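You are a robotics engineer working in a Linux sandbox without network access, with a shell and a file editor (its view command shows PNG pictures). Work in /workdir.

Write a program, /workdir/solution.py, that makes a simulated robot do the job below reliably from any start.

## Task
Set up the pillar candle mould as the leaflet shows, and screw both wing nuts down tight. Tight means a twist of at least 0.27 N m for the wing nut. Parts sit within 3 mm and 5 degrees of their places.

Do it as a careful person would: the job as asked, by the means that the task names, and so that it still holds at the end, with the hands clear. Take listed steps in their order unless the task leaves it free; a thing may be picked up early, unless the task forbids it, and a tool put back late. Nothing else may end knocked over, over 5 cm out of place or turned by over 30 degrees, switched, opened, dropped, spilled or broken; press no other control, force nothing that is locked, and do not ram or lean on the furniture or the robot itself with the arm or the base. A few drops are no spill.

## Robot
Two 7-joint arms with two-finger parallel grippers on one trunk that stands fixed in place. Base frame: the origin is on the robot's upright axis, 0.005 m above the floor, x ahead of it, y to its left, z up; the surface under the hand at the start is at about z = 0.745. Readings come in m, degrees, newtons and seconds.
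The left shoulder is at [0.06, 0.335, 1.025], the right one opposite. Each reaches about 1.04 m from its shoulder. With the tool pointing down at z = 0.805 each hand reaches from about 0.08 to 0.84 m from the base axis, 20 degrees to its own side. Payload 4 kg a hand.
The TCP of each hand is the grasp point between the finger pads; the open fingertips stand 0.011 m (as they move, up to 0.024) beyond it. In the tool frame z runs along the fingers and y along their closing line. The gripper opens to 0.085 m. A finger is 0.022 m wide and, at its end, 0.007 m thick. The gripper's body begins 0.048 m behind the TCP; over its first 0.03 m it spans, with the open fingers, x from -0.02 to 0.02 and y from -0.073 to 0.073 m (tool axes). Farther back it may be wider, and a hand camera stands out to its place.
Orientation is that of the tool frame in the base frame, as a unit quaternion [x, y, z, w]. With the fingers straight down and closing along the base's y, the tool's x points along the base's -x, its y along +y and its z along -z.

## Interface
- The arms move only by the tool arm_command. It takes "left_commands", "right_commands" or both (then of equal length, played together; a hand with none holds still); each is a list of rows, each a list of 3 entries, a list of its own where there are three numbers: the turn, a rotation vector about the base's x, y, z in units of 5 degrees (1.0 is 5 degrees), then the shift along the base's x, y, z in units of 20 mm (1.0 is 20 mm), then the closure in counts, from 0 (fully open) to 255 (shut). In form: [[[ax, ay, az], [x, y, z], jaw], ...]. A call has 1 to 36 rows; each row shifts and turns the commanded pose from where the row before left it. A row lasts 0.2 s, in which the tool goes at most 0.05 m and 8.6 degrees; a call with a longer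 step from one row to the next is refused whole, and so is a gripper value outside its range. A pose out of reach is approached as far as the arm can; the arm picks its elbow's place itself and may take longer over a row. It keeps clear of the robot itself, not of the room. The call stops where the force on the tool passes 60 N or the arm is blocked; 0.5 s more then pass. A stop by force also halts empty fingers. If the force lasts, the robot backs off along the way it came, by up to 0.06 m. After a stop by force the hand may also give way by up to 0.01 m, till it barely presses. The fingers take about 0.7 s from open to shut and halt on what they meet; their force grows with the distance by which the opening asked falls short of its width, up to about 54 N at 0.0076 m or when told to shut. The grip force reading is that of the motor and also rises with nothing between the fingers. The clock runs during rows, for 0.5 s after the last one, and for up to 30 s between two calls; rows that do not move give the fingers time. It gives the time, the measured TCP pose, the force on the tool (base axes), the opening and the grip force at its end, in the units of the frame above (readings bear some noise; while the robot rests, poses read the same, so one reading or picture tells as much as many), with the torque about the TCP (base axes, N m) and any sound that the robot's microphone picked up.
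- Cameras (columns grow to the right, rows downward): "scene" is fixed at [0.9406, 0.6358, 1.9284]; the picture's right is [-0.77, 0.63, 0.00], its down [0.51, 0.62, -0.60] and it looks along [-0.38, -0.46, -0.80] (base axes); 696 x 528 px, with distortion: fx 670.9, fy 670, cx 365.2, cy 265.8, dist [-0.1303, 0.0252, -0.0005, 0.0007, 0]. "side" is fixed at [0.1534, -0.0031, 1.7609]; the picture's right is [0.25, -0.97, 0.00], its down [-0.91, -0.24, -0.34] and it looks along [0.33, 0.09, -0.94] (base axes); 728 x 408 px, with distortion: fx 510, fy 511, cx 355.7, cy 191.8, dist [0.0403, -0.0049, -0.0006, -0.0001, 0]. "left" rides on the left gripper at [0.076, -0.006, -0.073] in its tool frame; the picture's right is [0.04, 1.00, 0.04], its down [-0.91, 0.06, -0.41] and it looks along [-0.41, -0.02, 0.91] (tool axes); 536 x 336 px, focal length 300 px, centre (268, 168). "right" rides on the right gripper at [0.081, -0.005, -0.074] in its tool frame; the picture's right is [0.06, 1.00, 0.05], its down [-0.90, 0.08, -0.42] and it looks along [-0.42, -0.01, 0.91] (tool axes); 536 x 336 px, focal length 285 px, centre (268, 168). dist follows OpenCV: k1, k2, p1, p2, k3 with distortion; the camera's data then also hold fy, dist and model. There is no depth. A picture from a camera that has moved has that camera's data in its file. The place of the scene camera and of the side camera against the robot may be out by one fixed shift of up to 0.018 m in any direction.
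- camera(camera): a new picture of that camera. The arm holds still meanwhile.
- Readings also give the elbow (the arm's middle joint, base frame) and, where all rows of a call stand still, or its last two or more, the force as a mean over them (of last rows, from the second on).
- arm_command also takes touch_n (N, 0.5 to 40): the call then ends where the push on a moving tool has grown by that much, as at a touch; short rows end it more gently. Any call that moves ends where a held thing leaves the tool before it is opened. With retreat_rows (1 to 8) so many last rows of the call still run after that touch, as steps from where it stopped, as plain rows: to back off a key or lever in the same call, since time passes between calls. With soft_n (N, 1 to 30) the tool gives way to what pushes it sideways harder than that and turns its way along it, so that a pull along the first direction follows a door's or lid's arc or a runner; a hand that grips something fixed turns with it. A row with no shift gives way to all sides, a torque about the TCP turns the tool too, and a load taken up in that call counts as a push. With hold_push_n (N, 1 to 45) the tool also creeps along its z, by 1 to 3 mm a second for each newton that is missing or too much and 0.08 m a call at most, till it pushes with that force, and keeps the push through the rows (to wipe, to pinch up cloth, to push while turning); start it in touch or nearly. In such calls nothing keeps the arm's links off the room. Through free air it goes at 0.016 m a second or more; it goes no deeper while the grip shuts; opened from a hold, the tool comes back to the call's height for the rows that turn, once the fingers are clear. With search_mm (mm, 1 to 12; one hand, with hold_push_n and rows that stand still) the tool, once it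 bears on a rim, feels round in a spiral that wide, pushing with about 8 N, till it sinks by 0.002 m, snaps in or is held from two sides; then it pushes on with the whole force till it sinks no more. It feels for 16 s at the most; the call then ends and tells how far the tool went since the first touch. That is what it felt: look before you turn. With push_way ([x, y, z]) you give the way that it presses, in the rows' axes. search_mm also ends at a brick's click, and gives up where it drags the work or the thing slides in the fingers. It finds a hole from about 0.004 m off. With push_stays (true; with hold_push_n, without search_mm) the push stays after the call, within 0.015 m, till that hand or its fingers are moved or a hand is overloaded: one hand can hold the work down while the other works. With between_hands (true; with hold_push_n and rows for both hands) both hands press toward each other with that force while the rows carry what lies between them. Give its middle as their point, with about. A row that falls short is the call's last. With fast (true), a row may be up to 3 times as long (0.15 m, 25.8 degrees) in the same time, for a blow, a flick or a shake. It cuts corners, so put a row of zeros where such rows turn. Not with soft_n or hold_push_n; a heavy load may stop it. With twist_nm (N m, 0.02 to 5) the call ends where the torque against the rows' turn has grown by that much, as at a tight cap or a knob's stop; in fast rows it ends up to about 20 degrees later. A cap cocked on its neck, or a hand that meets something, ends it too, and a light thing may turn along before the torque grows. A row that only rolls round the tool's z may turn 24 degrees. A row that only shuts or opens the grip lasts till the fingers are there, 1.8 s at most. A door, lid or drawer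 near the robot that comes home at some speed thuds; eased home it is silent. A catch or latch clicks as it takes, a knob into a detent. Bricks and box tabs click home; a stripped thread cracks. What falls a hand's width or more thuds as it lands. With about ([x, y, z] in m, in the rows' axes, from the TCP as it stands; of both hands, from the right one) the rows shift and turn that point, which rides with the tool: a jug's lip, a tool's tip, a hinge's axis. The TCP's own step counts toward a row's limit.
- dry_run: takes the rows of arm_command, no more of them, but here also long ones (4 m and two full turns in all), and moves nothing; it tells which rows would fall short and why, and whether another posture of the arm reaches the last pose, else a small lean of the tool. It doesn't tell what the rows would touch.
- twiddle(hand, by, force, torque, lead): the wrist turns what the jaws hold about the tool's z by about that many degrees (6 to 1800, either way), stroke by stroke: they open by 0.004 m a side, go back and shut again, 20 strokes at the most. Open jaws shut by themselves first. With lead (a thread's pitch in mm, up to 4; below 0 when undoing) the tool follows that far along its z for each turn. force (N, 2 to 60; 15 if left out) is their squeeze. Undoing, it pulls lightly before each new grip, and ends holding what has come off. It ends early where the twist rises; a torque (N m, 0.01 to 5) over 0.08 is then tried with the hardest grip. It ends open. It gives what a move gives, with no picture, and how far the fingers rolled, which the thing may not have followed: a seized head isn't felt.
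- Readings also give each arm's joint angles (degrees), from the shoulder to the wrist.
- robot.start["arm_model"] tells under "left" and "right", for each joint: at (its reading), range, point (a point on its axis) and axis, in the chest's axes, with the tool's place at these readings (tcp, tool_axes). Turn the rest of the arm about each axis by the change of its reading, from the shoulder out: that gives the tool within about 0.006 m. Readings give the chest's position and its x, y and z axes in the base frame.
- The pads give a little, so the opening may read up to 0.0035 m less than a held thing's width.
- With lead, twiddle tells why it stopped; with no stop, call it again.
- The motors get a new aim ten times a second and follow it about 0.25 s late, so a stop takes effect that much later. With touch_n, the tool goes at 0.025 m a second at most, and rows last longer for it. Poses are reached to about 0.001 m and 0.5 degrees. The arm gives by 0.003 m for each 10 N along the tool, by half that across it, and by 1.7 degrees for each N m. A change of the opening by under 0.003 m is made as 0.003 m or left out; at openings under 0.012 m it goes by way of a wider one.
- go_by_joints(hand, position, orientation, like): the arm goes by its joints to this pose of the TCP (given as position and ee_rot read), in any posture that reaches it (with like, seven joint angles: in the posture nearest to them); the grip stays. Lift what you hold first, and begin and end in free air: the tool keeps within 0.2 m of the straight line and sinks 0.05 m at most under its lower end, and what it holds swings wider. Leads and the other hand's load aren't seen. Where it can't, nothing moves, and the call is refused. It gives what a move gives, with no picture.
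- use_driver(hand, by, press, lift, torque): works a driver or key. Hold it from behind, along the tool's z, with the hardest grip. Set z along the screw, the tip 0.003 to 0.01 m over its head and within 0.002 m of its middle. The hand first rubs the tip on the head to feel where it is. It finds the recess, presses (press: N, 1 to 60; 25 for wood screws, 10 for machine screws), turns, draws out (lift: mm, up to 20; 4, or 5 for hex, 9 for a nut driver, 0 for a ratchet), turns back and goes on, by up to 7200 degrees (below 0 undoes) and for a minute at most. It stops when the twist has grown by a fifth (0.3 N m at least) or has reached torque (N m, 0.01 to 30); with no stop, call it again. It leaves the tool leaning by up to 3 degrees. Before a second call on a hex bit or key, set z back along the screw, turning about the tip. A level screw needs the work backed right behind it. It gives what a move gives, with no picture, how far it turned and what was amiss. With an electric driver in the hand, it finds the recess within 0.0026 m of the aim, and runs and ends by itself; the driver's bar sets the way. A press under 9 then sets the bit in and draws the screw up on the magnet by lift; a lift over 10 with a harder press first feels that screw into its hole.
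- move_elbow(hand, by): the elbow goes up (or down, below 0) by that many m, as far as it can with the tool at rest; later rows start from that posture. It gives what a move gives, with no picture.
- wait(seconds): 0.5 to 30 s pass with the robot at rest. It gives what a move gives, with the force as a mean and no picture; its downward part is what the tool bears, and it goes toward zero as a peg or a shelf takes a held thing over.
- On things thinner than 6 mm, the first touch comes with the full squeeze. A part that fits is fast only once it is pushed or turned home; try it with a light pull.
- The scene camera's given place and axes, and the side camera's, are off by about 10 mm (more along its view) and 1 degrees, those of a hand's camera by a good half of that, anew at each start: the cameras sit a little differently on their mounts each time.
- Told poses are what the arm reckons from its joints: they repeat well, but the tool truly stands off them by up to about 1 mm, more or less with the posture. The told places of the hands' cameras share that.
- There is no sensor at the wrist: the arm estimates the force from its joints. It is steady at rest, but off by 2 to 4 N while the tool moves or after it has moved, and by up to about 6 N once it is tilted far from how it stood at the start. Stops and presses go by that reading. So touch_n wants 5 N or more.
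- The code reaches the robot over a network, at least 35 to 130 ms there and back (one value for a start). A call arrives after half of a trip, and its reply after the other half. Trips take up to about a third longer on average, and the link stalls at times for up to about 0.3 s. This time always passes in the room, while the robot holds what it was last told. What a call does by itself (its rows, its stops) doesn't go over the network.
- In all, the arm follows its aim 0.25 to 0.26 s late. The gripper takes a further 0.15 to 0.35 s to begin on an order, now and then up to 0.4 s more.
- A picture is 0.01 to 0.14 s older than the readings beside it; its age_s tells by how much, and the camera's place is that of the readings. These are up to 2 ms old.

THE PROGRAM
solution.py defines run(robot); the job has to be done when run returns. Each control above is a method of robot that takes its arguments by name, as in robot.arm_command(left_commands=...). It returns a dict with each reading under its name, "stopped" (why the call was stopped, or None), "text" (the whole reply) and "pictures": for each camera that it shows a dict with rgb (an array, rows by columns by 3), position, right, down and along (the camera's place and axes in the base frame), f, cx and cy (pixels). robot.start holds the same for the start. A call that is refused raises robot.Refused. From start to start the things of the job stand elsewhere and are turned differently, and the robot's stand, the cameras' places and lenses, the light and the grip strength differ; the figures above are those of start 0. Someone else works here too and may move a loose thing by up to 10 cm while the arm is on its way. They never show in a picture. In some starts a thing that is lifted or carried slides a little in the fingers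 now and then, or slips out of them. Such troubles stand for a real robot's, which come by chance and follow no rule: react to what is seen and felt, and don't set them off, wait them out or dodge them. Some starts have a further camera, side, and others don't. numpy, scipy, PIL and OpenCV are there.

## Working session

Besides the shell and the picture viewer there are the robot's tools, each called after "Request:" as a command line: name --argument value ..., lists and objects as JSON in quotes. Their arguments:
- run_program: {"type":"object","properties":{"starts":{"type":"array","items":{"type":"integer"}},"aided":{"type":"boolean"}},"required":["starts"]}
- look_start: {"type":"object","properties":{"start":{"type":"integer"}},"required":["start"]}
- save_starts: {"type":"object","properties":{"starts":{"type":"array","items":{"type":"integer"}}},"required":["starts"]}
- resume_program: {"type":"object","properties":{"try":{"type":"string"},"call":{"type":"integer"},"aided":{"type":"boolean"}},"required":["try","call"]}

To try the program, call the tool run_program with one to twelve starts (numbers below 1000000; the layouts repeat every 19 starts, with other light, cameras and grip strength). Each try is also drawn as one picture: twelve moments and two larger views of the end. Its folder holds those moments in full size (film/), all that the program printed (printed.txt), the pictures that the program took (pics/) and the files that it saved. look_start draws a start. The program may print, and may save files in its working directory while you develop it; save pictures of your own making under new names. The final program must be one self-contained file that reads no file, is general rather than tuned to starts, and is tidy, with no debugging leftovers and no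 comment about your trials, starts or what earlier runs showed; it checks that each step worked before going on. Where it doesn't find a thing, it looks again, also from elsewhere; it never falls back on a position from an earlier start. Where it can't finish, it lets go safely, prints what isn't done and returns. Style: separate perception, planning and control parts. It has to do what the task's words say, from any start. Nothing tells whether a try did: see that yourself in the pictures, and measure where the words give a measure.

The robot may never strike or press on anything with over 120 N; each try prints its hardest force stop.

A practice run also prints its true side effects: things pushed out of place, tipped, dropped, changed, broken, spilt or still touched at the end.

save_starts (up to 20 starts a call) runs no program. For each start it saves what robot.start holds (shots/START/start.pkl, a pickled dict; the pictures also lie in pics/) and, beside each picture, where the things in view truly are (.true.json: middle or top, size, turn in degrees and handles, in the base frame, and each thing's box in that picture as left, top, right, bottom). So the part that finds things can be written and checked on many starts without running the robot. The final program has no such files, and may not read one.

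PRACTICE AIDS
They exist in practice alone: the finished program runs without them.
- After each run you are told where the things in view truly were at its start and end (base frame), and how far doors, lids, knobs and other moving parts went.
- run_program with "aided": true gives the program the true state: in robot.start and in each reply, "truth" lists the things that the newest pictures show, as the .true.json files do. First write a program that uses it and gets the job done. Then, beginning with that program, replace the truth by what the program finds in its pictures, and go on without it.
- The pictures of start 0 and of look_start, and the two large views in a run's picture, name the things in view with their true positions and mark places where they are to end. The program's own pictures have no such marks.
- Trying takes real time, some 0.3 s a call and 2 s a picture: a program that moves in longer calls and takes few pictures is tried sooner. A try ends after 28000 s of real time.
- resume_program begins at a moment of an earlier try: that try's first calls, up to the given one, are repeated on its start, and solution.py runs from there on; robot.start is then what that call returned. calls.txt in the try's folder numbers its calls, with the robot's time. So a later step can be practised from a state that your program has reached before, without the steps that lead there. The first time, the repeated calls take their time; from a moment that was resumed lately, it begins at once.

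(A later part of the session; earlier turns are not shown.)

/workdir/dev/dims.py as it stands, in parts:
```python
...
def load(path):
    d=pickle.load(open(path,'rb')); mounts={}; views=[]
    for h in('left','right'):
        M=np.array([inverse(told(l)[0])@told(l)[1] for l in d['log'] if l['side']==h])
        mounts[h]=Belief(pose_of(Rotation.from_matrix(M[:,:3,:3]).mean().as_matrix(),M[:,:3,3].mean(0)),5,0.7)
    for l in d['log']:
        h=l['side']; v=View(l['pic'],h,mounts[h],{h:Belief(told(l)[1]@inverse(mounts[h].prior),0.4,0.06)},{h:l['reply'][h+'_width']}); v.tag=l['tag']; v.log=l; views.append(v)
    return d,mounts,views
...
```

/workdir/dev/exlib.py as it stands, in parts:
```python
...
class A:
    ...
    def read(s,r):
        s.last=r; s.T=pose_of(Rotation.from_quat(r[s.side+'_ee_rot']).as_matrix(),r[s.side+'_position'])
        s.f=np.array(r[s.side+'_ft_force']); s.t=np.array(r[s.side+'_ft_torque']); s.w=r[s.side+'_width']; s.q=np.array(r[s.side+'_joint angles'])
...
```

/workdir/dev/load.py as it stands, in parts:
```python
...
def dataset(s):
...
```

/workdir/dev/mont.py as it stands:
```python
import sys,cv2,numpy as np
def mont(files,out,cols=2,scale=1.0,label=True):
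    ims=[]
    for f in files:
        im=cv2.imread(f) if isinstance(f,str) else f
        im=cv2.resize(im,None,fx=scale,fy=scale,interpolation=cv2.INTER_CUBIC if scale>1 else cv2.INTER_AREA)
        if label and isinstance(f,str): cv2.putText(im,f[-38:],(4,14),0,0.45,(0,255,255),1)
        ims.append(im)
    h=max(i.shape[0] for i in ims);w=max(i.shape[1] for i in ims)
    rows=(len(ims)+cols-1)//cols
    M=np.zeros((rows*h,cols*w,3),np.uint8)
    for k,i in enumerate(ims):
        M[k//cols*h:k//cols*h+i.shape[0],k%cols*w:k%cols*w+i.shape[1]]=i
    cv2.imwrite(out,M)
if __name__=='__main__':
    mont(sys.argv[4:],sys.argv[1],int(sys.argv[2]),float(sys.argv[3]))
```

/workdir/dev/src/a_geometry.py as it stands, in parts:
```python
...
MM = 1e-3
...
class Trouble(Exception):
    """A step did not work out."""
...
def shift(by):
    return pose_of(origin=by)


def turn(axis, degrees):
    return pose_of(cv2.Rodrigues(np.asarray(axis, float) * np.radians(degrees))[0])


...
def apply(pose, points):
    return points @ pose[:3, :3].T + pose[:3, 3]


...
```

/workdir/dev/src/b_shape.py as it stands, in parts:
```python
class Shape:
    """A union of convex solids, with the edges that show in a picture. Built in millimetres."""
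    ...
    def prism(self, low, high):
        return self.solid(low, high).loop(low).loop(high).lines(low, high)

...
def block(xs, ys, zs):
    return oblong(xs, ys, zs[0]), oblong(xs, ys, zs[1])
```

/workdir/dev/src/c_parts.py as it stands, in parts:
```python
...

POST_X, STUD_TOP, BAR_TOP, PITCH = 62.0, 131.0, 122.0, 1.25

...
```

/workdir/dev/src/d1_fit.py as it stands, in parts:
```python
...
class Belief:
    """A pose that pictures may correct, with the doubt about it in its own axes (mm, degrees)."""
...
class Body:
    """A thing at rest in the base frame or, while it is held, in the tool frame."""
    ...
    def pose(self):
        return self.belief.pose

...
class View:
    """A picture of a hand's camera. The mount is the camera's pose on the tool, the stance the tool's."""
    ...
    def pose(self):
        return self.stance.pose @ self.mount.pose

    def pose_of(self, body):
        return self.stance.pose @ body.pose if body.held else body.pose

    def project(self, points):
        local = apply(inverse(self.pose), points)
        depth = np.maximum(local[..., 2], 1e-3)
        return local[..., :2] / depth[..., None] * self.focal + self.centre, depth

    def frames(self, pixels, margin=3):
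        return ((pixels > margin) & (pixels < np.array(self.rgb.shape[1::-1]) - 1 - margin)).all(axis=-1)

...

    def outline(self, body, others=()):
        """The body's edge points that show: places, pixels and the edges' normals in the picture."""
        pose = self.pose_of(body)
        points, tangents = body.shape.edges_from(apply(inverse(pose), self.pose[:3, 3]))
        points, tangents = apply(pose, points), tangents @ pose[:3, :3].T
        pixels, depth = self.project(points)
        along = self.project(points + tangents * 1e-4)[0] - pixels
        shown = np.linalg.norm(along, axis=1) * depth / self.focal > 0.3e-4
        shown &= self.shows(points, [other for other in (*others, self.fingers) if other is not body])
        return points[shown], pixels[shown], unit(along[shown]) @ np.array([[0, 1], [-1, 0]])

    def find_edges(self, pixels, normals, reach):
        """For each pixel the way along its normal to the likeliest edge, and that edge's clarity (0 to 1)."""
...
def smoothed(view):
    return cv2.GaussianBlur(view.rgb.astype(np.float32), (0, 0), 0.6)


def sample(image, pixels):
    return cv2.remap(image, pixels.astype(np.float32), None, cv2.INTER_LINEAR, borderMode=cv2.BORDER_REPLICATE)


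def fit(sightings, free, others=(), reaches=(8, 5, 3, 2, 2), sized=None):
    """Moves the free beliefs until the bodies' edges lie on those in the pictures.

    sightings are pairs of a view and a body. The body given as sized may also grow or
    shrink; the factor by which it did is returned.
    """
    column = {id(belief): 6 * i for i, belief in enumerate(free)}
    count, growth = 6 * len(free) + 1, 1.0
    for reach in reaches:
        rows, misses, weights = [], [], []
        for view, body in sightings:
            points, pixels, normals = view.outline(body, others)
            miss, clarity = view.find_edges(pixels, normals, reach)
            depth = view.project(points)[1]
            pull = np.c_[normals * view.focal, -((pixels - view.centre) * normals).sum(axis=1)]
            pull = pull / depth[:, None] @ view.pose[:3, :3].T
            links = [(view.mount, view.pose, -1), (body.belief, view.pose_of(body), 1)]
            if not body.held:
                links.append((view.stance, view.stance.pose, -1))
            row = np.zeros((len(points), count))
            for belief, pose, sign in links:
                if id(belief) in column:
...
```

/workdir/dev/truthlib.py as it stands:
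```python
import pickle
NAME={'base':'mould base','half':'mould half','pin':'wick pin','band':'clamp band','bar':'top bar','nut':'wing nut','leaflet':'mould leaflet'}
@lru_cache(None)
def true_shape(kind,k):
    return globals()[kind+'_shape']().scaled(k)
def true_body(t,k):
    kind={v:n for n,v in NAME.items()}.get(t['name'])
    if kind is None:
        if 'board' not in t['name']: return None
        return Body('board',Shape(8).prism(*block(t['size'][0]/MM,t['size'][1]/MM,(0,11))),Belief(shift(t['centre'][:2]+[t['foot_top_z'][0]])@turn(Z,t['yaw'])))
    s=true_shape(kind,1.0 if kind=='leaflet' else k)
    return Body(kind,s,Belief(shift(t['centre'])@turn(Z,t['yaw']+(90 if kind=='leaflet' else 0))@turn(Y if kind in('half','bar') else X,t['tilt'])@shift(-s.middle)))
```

View /workdir/view/a.png

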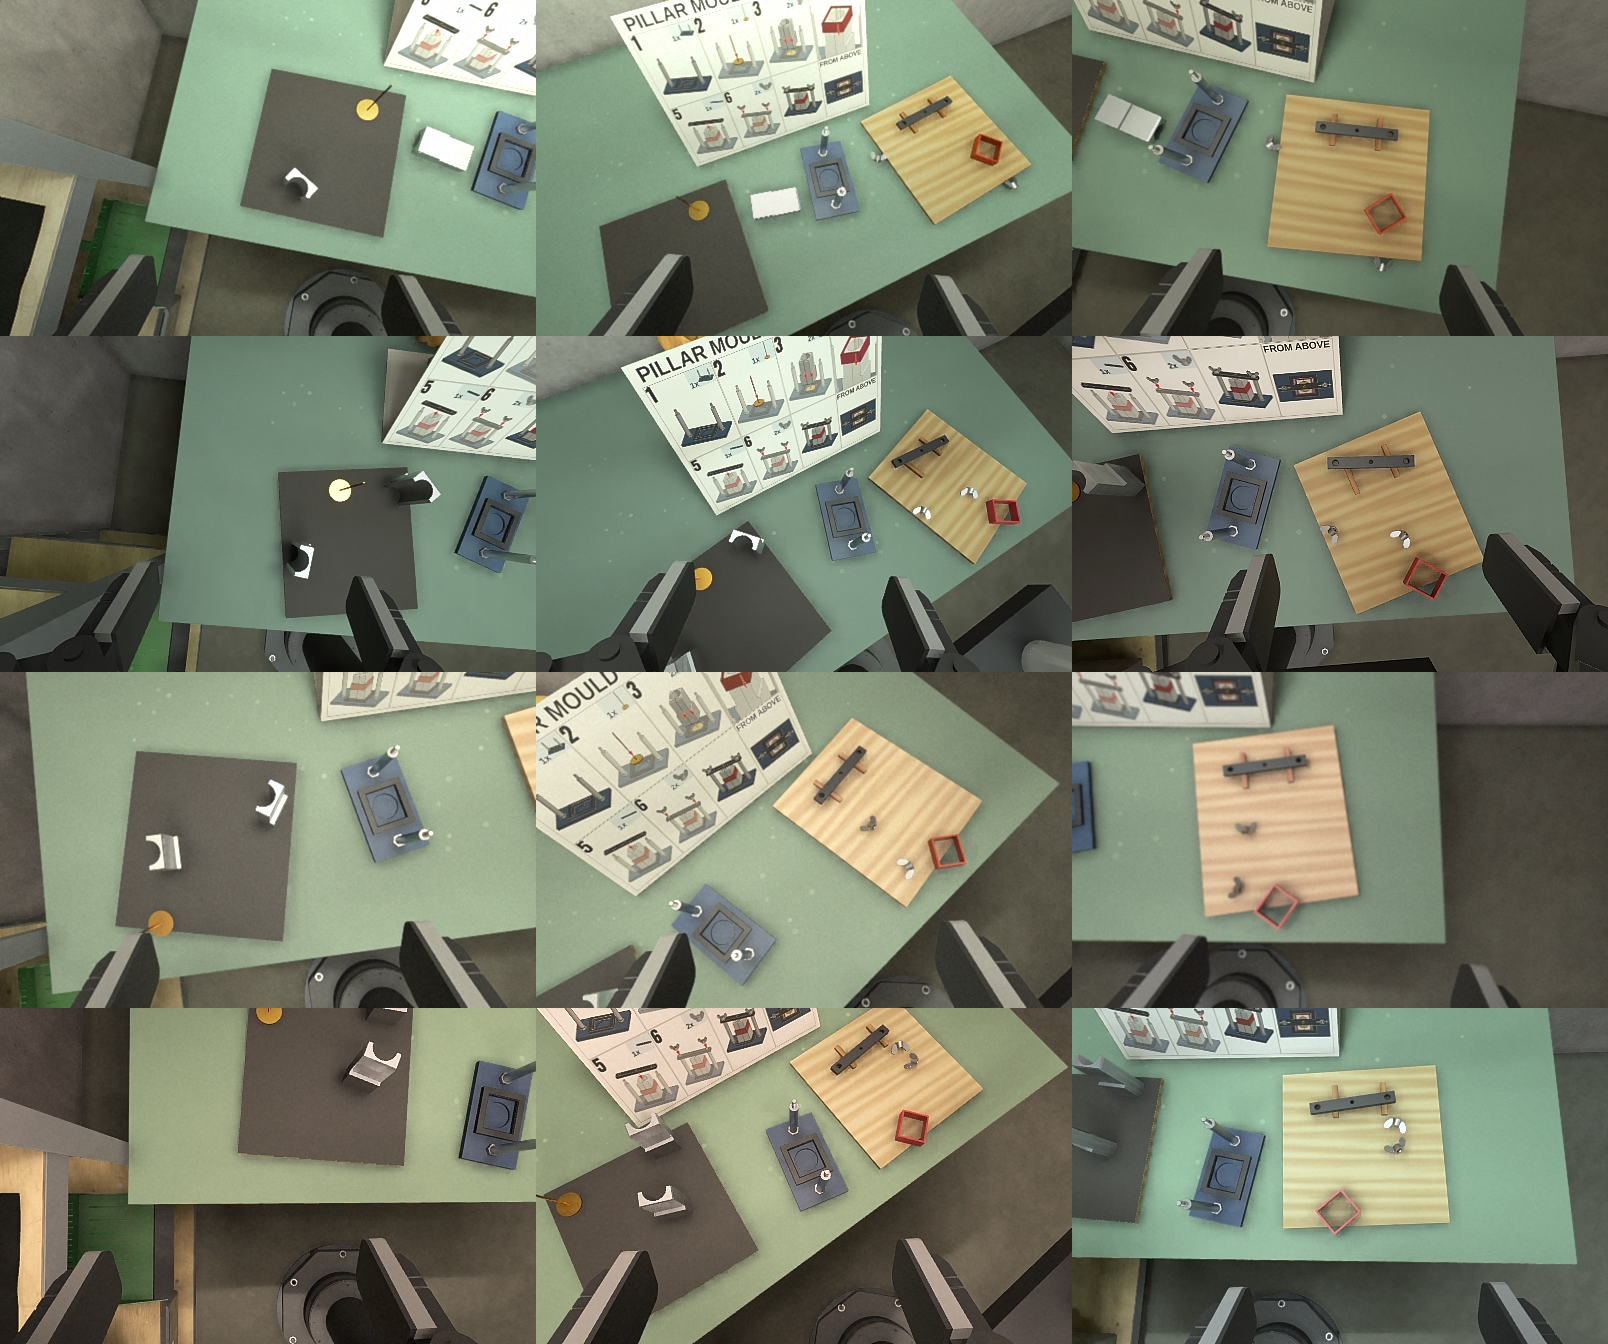

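```bash
cd /workdir && python3 - <<'EOF'
p='dev/src/d1_fit.py'; s=open(p).read()
s=s.replace('''def fit(sightings''','''@lru_cache(maxsize=10)
def edge_maps(view):
    """For each of eight directions, how near each pixel is to a clear edge with that normal."""
    image = smoothed(view)
    gx, gy = (cv2.Sobel(image, -1, dx, 1 - dx, scale=1 / 8) for dx in (1, 0))
    cos, sin = (cv2.GaussianBlur(term.sum(axis=2), (0, 0), 0.7) for term in (gx * gx - gy * gy, 2 * gx * gy))
    strength, angle = np.sqrt((gx * gx + gy * gy).sum(axis=2)), np.arctan2(sin, cos) / 2
    pixels, normals = np.indices(angle.shape)[::-1].transpose(1, 2, 0), np.dstack([np.cos(angle), np.sin(angle)])
    crest = (strength >= sample(strength, pixels + normals)) & (strength >= sample(strength, pixels - normals))
    clarity = crest * np.clip(1.3 - 1.3 * (2.5 + 0.03 * image.mean(axis=2)) / (strength + 1e-6), 0, 1)
    maps = np.zeros((8, *angle.shape), np.float32)
    for i in range(8):
        own = clarity * np.clip(1.6 - abs((angle * 8 / np.pi - i + 4) % 8 - 4), 0, 1)
        maps[i, 1:-1, 1:-1] = np.max([share * cv2.dilate(own, disc(radius))
                                      for radius, share in enumerate((1, 0.85, 0.5, 0.2))], axis=0)[1:-1, 1:-1]
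    return maps - 0.6 * maps.mean(axis=0)


def disc(radius):
    return cv2.getStructuringElement(cv2.MORPH_ELLIPSE, (2 * int(radius) + 1,) * 2)


def lattice(reach, step):
    """The points of a square grid about the origin."""
    line = np.arange(-(reach // step), reach // step + 1) * step
    return np.stack(np.meshgrid(line, line), axis=-1).reshape(-1, 2)


def edge_support(view, pixels, normals):
    """The summed evidence for each row of pixels that edges with these normals pass through them."""
    maps = edge_maps(view)
    directions = np.round(np.arctan2(normals[:, 1], normals[:, 0]) * 8 / np.pi).astype(int) % 8
    columns, rows = (np.clip(pixels[..., i] + 0.5, 0, maps.shape[2 - i] - 1).astype(int) for i in (0, 1))
    return maps[directions, rows, columns].sum(axis=-1)


def match_edges(view, pixels, normals, reach):
    """As View.find_edges; beyond a reach of 8 pixels the outline is first slid as a whole."""
    if reach <= 8 or len(pixels) < 10:
        return view.find_edges(pixels, normals, min(reach, 8))
    slides, few = lattice(reach, 2), slice(None, None, len(pixels) // 150 + 1)
    support = edge_support(view, pixels[few] + slides[:, None], normals[few])
    support = ndimage.gaussian_filter(support.reshape(int(np.sqrt(len(slides))), -1), 0.8).ravel()
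    slide = slides[(support * (1 - 0.15 * (slides ** 2).sum(axis=1) / reach ** 2)).argmax()]
    miss, clarity = view.find_edges(pixels + slide, normals, 6)
    return miss + normals @ slide, clarity


def fit(sightings''')
s=s.replace('''            miss, clarity = view.find_edges(pixels, normals, reach)
            depth''','''            miss, clarity = match_edges(view, pixels, normals, reach)
            depth''')
s=s.replace('''    def outline(self''','''    def silhouette(self, bodies, grown=0):
        """Which pixels the bodies cover."""
        mask = np.zeros(self.rgb.shape[:2], np.uint8)
        for body in bodies:
            for corners in body.shape.corners:
                pixels, depth = self.project(apply(self.pose_of(body), corners))
                if depth.min() > 0.01:
                    cv2.fillConvexPoly(mask, cv2.convexHull(np.round(pixels).astype(np.int32)), 1)
        return cv2.dilate(mask, disc(grown)) > 0

    def outline(self''')
open(p,'w').write(s)
EOF
cat > dev/src/d2_table.py <<'EOF'
class Plan:
    """A grid over the table, as seen from above."""

    STEP, CORNER, SIZE = 0.002, np.array([0.15, -0.9]), (430, 900)

    @classmethod
    def places(cls, cells):
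        return cls.CORNER + np.asarray(cells) * cls.STEP

    @classmethod
    def at(cls, layer, places):
        cells = np.round((np.asarray(places)[..., :2] - cls.CORNER) / cls.STEP).astype(int)
        cells = np.clip(cells, 0, np.array(cls.SIZE) - 1)
        return layer[cells[..., 0], cells[..., 1]]

    @classmethod
    def laid_flat(cls, view, mask, height):
        """A picture's mask as it falls on the level at this height."""
        places = cls.places(np.indices(cls.SIZE).transpose(1, 2, 0))
        pixels = view.project(np.dstack([places, np.full(cls.SIZE, height)]))[0]
        return (sample(mask.astype(np.float32), pixels) > 0.5) & view.frames(pixels)

    @classmethod
    def footprint(cls, bodies):
        mask = np.zeros(cls.SIZE, np.uint8)
        for body in bodies:
            cells = (apply(body.pose, np.vstack(body.shape.corners))[:, :2] - cls.CORNER) / cls.STEP
            cv2.fillConvexPoly(mask, cv2.convexHull(np.round(cells[:, ::-1]).astype(np.int32)), 1)
        return mask > 0


@lru_cache(maxsize=8)
def materials(view):
    """Masks of the table's cloth-green, and of the colours that are told by their difference from it."""
    red, green, blue = np.log(cv2.GaussianBlur(smoothed(view), (0, 0), 0.8) + 6).transpose(2, 0, 1)
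    tints = np.dstack([red - green, blue - green, green])
    clear = ~view.silhouette([view.fingers], 12)
    table = clear & (tints[..., 0] < -0.03) & (tints[..., 0] + tints[..., 1] < -0.15) & (green > np.log(70))
    for spread in (0.2, 0.1, 0.1):
        warmth, blueness, light = (tints - np.median(tints[table if table.any() else clear], axis=0)).transpose(2, 0, 1)
        table = clear & (np.hypot(warmth, blueness) < spread) & (light > -0.6)
    other = clear & ~table
    return {"table": table,
            "blue": other & (blueness - warmth > 0.2) & (blueness > 0.15),
            "dark": other & (light < -0.3) & (warmth > 0.08) & (blueness > -0.05),
            "wood": other & (light > -0.35) & (warmth > 0.15) & (warmth - blueness > 0.3)}


def largest_patch(mask, radius):
    """The largest patch of the mask once all that is narrower than twice the radius is gone."""
    labels, count = ndimage.label(cv2.morphologyEx(mask.astype(np.uint8), cv2.MORPH_OPEN, disc(radius / Plan.STEP)))
    return labels == (np.bincount(labels.ravel())[1:].argmax() + 1 if count else -1)


def seen_as(material, views, height):
    return np.any([Plan.laid_flat(view, materials(view)[material], height) for view in views], axis=0)


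def find_table(views, height):
    """The table's top as a mask of the plan, and those parts of it that are seen to be bare."""
    bare = seen_as("table", views, height)
    cells = np.argwhere(largest_patch(bare, 0.004))[:, ::-1].astype(np.int32)
    if not len(cells):
        raise Trouble("the table is not to be seen")
    top = cv2.fillConvexPoly(np.zeros(Plan.SIZE, np.uint8), cv2.convexHull(cells), 1) > 0
    return top, bare & top


def find_boards(views, height, top):
    boards = []
    for material in ("dark", "wood"):
        patch = ndimage.binary_fill_holes(seen_as(material, views, height + BOARD * MM) & top)
        cells = np.argwhere(largest_patch(patch, 0.03))
        if len(cells) * Plan.STEP ** 2 > 0.02:
            middle, sides, yaw = cv2.minAreaRect(cells.astype(np.float32))
            shape = Shape(6).prism(*block(*np.array(sides) * Plan.STEP / MM, (0, BOARD)))
            boards.append(Body("board", shape, Belief(shift([*Plan.places(middle), height]) @ turn(Z, yaw))))
    return boards


EOF
sed -i 's/^POST_X, STUD_TOP, BAR_TOP, PITCH = 62.0, 131.0, 122.0, 1.25/POST_X, STUD_TOP, BAR_TOP, PITCH, BOARD = 62.0, 131.0, 122.0, 1.25, 11.0/' dev/src/c_parts.py
cat > /tmp/t.py <<'EOF'
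exec(open('/workdir/dev/load.py').read())
ims=[]
for s in range(19,38):
    D=dataset(s); V=D.of('survey'); z=[b for b in D.bodies if b.kind=='base'][0].pose[2,3]
    top,bare=find_table(V,z); B=find_boards(V,z,top)
    im=np.zeros((*Plan.SIZE,3),'u1'); im[top]=60; im[bare]=(0,160,0); im[seen_as('dark',V,z+.011)]+=np.uint8([90,0,90]); im[seen_as('wood',V,z+.011)]=(0,140,255); im[seen_as('blue',V,z+.011)]=(255,60,0)
    for b in B:
        m=Plan.footprint([b]); im[m&~ndimage.binary_erosion(m,iterations=2)]=255
    ims.append(im[::-1,::-1].copy())
mont(ims,'/workdir/view/a.png',4,0.45)
EOF
export OMP_NUM_THREADS=1 OPENBLAS_NUM_THREADS=1; time python3 /tmp/t.py
```

```text
real	0m16.886s
user	0m14.459s
sys	0m1.955s
```

View /workdir/view/a.png

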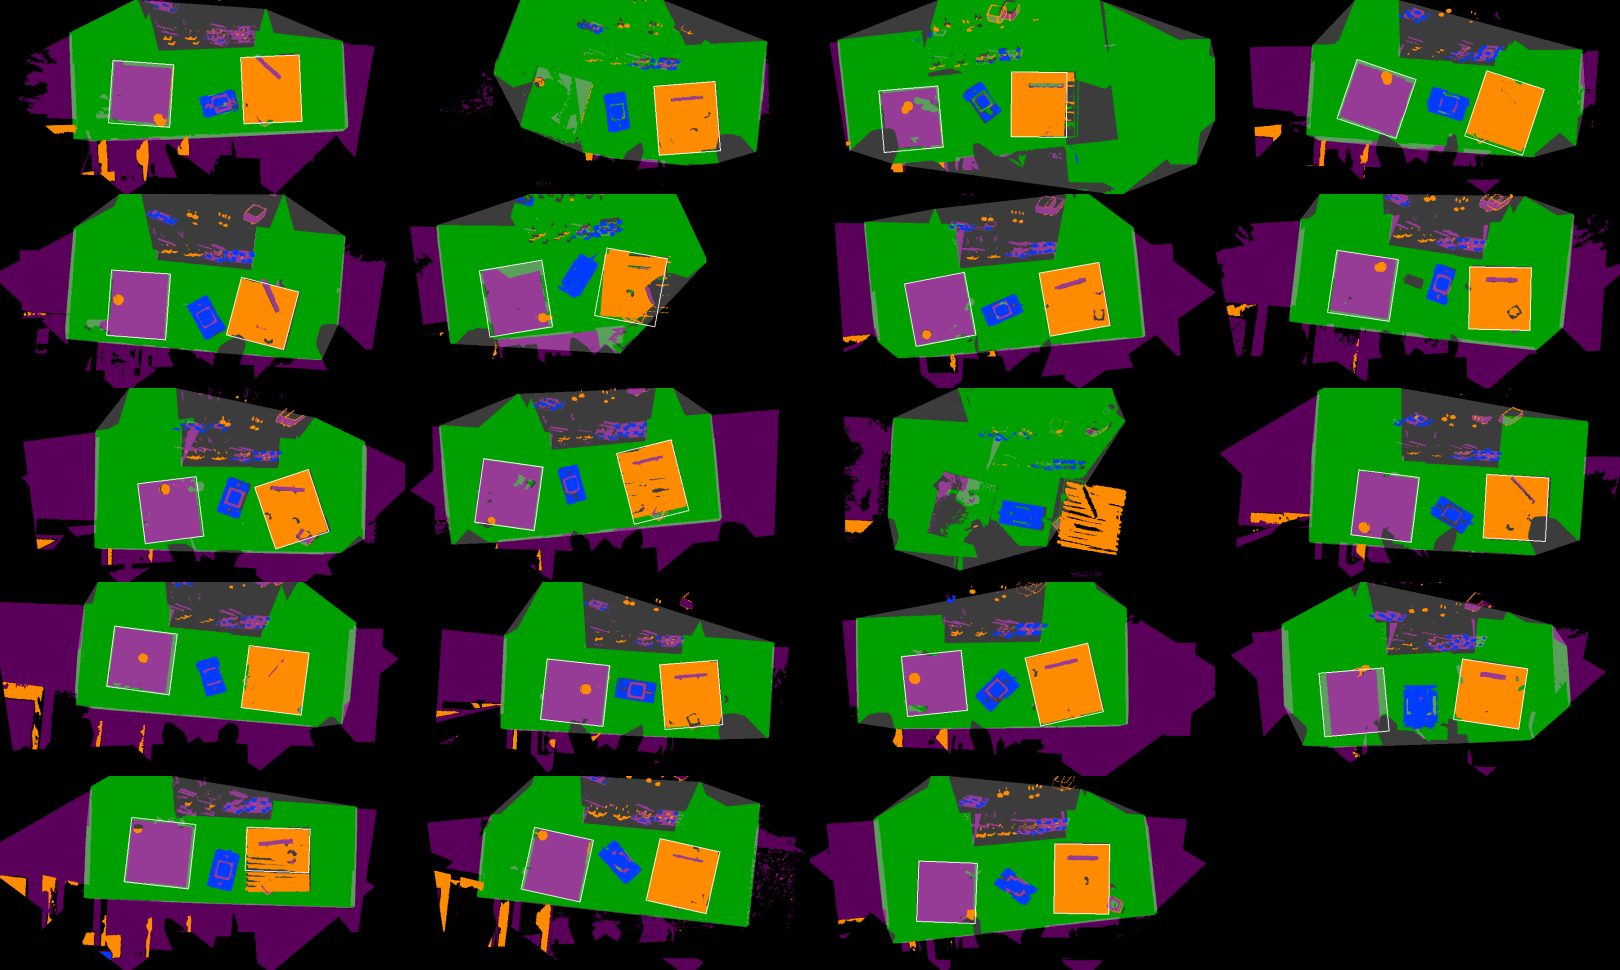

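```bash
cd /workdir && cat > /tmp/t.py <<'EOF'
exec(open('/workdir/dev/load.py').read())
ims=[]
f=lambda a:' '.join(f'{x:5.2f}' for x in a)
for s in range(19,38):
    D=dataset(s); V=D.of('survey'); base=[b for b in D.bodies if b.kind=='base'][0]; z=base.pose[2,3]
    B=sorted([b for b in D.bodies if b.kind=='board'],key=lambda b:-b.pose[1,3]); lf=[b for b in D.bodies if b.kind=='leaflet']
    parts=[b for b in D.bodies if b.kind!='board']
    for v in V[2:]:
        r,g,b=np.log(cv2.GaussianBlur(smoothed(v),(0,0),0.8)+6).transpose(2,0,1); T=np.dstack([r-g,b-g,g])
        fm=~v.silhouette([v.fingers],25); pm=~v.silhouette(parts,10)&fm
        t=T[v.silhouette(B+[base],25)&~v.silhouette(B,10)&pm]; m=np.median(t,0)
        er=lambda x:ndimage.binary_erosion(x,iterations=8)
        q=lambda x,p=50:np.percentile(T[x]-m,p,axis=0) if x.any() else np.zeros(3)
        w=er(v.silhouette(B[-1:]))&pm; wd=(T[w]-m)@[1,-1,0]
        print(s,v.side[0],'T',f(m),'sp',f([np.percentile(np.hypot(*(t-m)[:,:2].T),80)]),'| D',f(q(er(v.silhouette(B[:1]))&pm)),'| W',f(q(w)),f(np.percentile(wd,[3]) if len(wd) else [0]),'| L',f(q(er(v.silhouette(lf)))),'| B',f(q(v.silhouette([base])&fm)[:2]))
    if s in(20,21,29): ims+=[np.ascontiguousarray(V[i].rgb[...,::-1]) for i in (1,3,0)]
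mont(ims,'/workdir/view/a.png',3,0.7)
EOF
export OMP_NUM_THREADS=1 OPENBLAS_NUM_THREADS=1; time python3 /tmp/t.py
```

```text
19 r T -0.17 -0.11  5.01 sp  0.01 | D  0.23  0.04 -0.58 | W  0.34 -0.21  0.23  0.45 | L  0.18  0.07  0.36 | B  0.11  0.20
19 l T -0.15 -0.09  5.12 sp  0.02 | D  0.22  0.05 -0.53 | W  0.31 -0.22  0.24  0.41 | L  0.17  0.07  0.34 | B  0.10  0.20
20 r T -0.10 -0.11  4.71 sp  0.01 | D  0.16  0.03 -0.40 | W  0.00  0.00  0.00  0.00 | L  0.12  0.05  0.47 | B  0.04  0.20
20 l T -0.17 -0.18  4.98 sp  0.01 | D  0.17  0.03 -0.36 | W  0.24 -0.26  0.43  0.41 | L  0.12  0.06  0.41 | B  0.06  0.21
21 r T -0.21 -0.04  4.87 sp  0.01 | D  0.20  0.02 -0.62 | W  0.30 -0.19  0.33  0.43 | L  0.16  0.03  0.59 | B  0.06  0.19
21 l T -0.09 -0.04  4.96 sp  0.01 | D  0.00  0.00  0.00 | W  0.25 -0.14  0.29  0.33 | L  0.11  0.04  0.55 | B  0.06  0.16
22 r T -0.08 -0.19  4.95 sp  0.02 | D  0.17  0.09 -0.65 | W  0.25 -0.14  0.15  0.05 | L  0.12  0.11  0.43 | B  0.04  0.24
22 l T -0.13 -0.16  4.90 sp  0.02 | D  0.19  0.10 -0.65 | W  0.29 -0.21  0.17  0.41 | L  0.14  0.14  0.41 | B  0.03  0.28
23 r T -0.06 -0.31  4.97 sp  0.02 | D  0.20  0.12 -0.58 | W  0.28 -0.09  0.33  0.31 | L  0.13  0.12  0.47 | B  0.06  0.27
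23 l T -0.17 -0.18  5.00 sp  0.02 | D  0.20  0.13 -0.53 | W  0.30 -0.12  0.25  0.33 | L  0.19  0.13  0.40 | B  0.07  0.30
24 r T -0.10 -0.16  4.74 sp  0.02 | D  0.18  0.10 -0.48 | W  0.30 -0.11  0.39  0.34 | L  0.14  0.11  0.39 | B -0.01  0.25
24 l T -0.17 -0.14  5.05 sp  0.02 | D  0.18  0.09 -0.48 | W  0.26 -0.14  0.37  0.31 | L  0.14  0.10  0.36 | B  0.02  0.27
25 r T -0.17 -0.16  5.05 sp  0.01 | D  0.18  0.05 -0.77 | W  0.27 -0.22  0.13  0.42 | L  0.14  0.08  0.24 | B  0.06  0.22
25 l T -0.11 -0.11  5.19 sp  0.01 | D  0.00  0.00  0.00 | W  0.27 -0.22  0.10  0.41 | L  0.14  0.08  0.20 | B  0.06  0.23
26 r T -0.18 -0.20  4.99 sp  0.01 | D  0.22  0.06 -0.74 | W  0.00  0.00  0.00  0.00 | L  0.18  0.08  0.31 | B  0.08  0.22
26 l T -0.20 -0.18  5.12 sp  0.02 | D  0.21  0.05 -0.78 | W  0.29 -0.21  0.12  0.40 | L  0.17  0.09  0.34 | B  0.08  0.22
27 r T -0.12 -0.12  4.85 sp  0.01 | D  0.19  0.03 -0.67 | W  0.30 -0.26  0.11  0.49 | L  0.16  0.05  0.45 | B  0.05  0.18
27 l T -0.19 -0.14  5.02 sp  0.01 | D  0.18  0.05 -0.66 | W  0.29 -0.23  0.09  0.45 | L  0.15  0.06  0.43 | B  0.03  0.19
28 r T -0.13 -0.15  4.94 sp  0.01 | D  0.18  0.10 -0.71 | W  0.28 -0.06  0.24  0.30 | L  0.13  0.09  0.26 | B  0.01  0.24
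28 l T -0.09 -0.18  5.19 sp  0.01 | D  0.15  0.07 -0.67 | W  0.23 -0.08  0.15  0.24 | L  0.11  0.07  0.20 | B  0.03  0.21
29 r T -0.06 -0.06  4.67 sp  0.01 | D  0.16  0.02 -0.37 | W  0.00  0.00  0.00  0.00 | L  0.13  0.03  0.45 | B  0.02  0.20
29 l T -0.04 -0.10  4.83 sp  0.02 | D  0.16  0.05 -0.36 | W  0.28 -0.20  0.44  0.40 | L  0.13  0.06  0.42 | B  0.02  0.20
30 r T -0.20 -0.21  4.91 sp  0.01 | D  0.19  0.10 -0.51 | W  0.00  0.00  0.00  0.00 | L  0.17  0.12  0.52 | B  0.08  0.26
30 l T -0.07 -0.08  4.82 sp  0.01 | D  0.17  0.10 -0.52 | W  0.27 -0.16  0.24  0.36 | L  0.15  0.12  0.45 | B  0.04  0.26
31 r T -0.10 -0.11  4.81 sp  0.01 | D  0.18  0.07 -0.77 | W  0.28 -0.15  0.09  0.37 | L  0.17  0.09  0.36 | B  0.06  0.19
31 l T -0.13 -0.18  5.13 sp  0.02 | D  0.22  0.10 -0.77 | W  0.30 -0.14  0.07  0.35 | L  0.16  0.14  0.36 | B  0.07  0.22
32 r T -0.17 -0.08  4.88 sp  0.01 | D  0.19  0.01 -0.70 | W  0.27 -0.34  0.28  0.60 | L  0.16  0.05  0.40 | B  0.03  0.20
32 l T -0.13 -0.17  5.26 sp  0.01 | D  0.18  0.02 -0.67 | W  0.26 -0.30  0.11  0.46 | L  0.13  0.11  0.30 | B  0.01  0.20
33 r T -0.09 -0.15  4.90 sp  0.01 | D  0.14  0.05 -0.45 | W  0.22 -0.19  0.39  0.35 | L  0.12  0.07  0.30 | B  0.02  0.22
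33 l T -0.12 -0.14  4.87 sp  0.01 | D  0.14  0.07 -0.40 | W  0.21 -0.20  0.36  0.32 | L  0.11  0.08  0.32 | B  0.03  0.21
34 r T -0.20 -0.19  4.88 sp  0.02 | D  0.23  0.12 -0.74 | W  0.32 -0.17  0.24  0.45 | L  0.20  0.15  0.43 | B  0.11  0.30
34 l T -0.12 -0.18  5.09 sp  0.03 | D  0.19  0.12 -0.66 | W  0.26 -0.13  0.13  0.01 | L  0.17  0.13  0.33 | B  0.08  0.26
35 r T -0.22 -0.15  5.33 sp  0.01 | D  0.18  0.10 -0.78 | W  0.24 -0.12  0.07  0.31 | L  0.17  0.13  0.16 | B  0.08  0.27
35 l T -0.05 -0.23  5.19 sp  0.01 | D  0.17  0.10 -0.70 | W  0.22 -0.09  0.09  0.22 | L  0.14  0.13  0.14 | B  0.06  0.26
36 r T -0.12 -0.11  4.68 sp  0.02 | D  0.24  0.05 -0.50 | W  0.37 -0.22  0.32  0.51 | L  0.20  0.06  0.50 | B  0.08  0.23
36 l T -0.18 -0.11  4.89 sp  0.02 | D  0.23  0.05 -0.42 | W  0.33 -0.21  0.35  0.45 | L  0.20  0.06  0.47 | B  0.08  0.22
37 r T -0.25 -0.17  4.83 sp  0.01 | D  0.22  0.10 -0.59 | W  0.32 -0.09  0.41  0.37 | L  0.18  0.09  0.38 | B  0.09  0.21
37 l T -0.10 -0.09  4.98 sp  0.01 | D  0.20  0.09 -0.47 | W  0.29 -0.10  0.31  0.33 | L  0.17  0.09  0.35 | B  0.09  0.20
real	0m2.237s
user	0m2.027s
sys	0m0.152s
```

View /workdir/view/a.png

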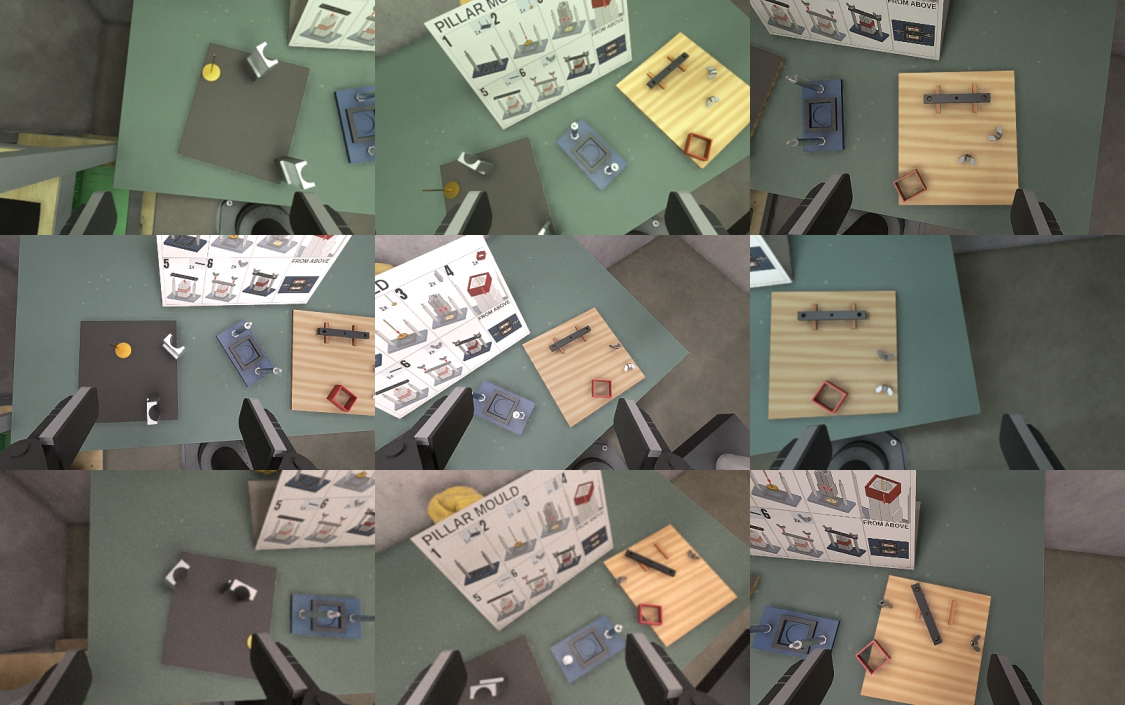

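```bash
cd /workdir && python3 - <<'EOF'
p='dev/src/d2_table.py'; s=open(p).read()
a=s.index('@lru_cache(maxsize=8)\ndef materials'); b=s.index('def largest_patch')
s=s[:a]+'''@lru_cache(maxsize=8)
def materials(view):
    """Masks by colour. The table is the greenest of the common tints; the rest is told against it."""
    red, green, blue = np.log(cv2.GaussianBlur(smoothed(view), (0, 0), 0.8) + 6).transpose(2, 0, 1)
    clear = ~view.silhouette([view.fingers], 12)
    lit = clear & (green > np.log(60))
    counts = np.histogram2d((red - green)[lit], (blue - green)[lit], 121, [[-0.605, 0.605]] * 2)[0]
    counts = ndimage.gaussian_filter(counts, 1.5)
    common = np.argwhere((counts == ndimage.maximum_filter(counts, 7)) & (counts >= 0.25 * counts.max())) / 100 - 0.6
    tint = common[(common @ [1, 0.5]).argmin()]
    warmth, blueness = red - green - tint[0], blue - green - tint[1]
    table = clear & (np.hypot(warmth, blueness) < 0.07)
    light, other = green - np.median(green[table]), clear & ~table
    return {"table": table & (light > -0.5),
            "blue": other & (blueness - warmth > 0.13) & (blueness > 0.13),
            "dark": other & (light < -0.2) & (warmth > 0.07) & (warmth > blueness) & (blueness > -0.06),
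            "wood": other & (light > -0.25) & (warmth > 0.12) & (warmth - blueness > 0.17)}


'''+s[b:]
s=s.replace("def find_boards(views, height, top):","def find_boards(views, height, covered):").replace("height + BOARD * MM) & top)","height + BOARD * MM) & covered)")
open(p,'w').write(s)
EOF
cat > /tmp/t.py <<'EOF'
exec(open('/workdir/dev/load.py').read())
ims=[]
for s in range(19,38):
    D=dataset(s); V=D.of('survey'); z=[b for b in D.bodies if b.kind=='base'][0].pose[2,3]
    top,bare=find_table(V,z); B=find_boards(V,z,top&~bare)
    im=np.zeros((*Plan.SIZE,3),'u1'); im[top]=60; im[bare]=(0,160,0); im[seen_as('dark',V,z+.011)]+=np.uint8([90,0,90]); im[seen_as('wood',V,z+.011)]=(0,140,255); im[seen_as('blue',V,z+.011)]=(255,60,0)
    for b in B:
        m=Plan.footprint([b]); im[m&~ndimage.binary_erosion(m,iterations=2)]=255
    ims.append(im[::-1,::-1].copy())
mont(ims,'/workdir/view/a.png',4,0.33)
EOF
export OMP_NUM_THREADS=1 OPENBLAS_NUM_THREADS=1; time python3 /tmp/t.py
```

```text
real	0m15.577s
user	0m13.178s
sys	0m1.950s
```

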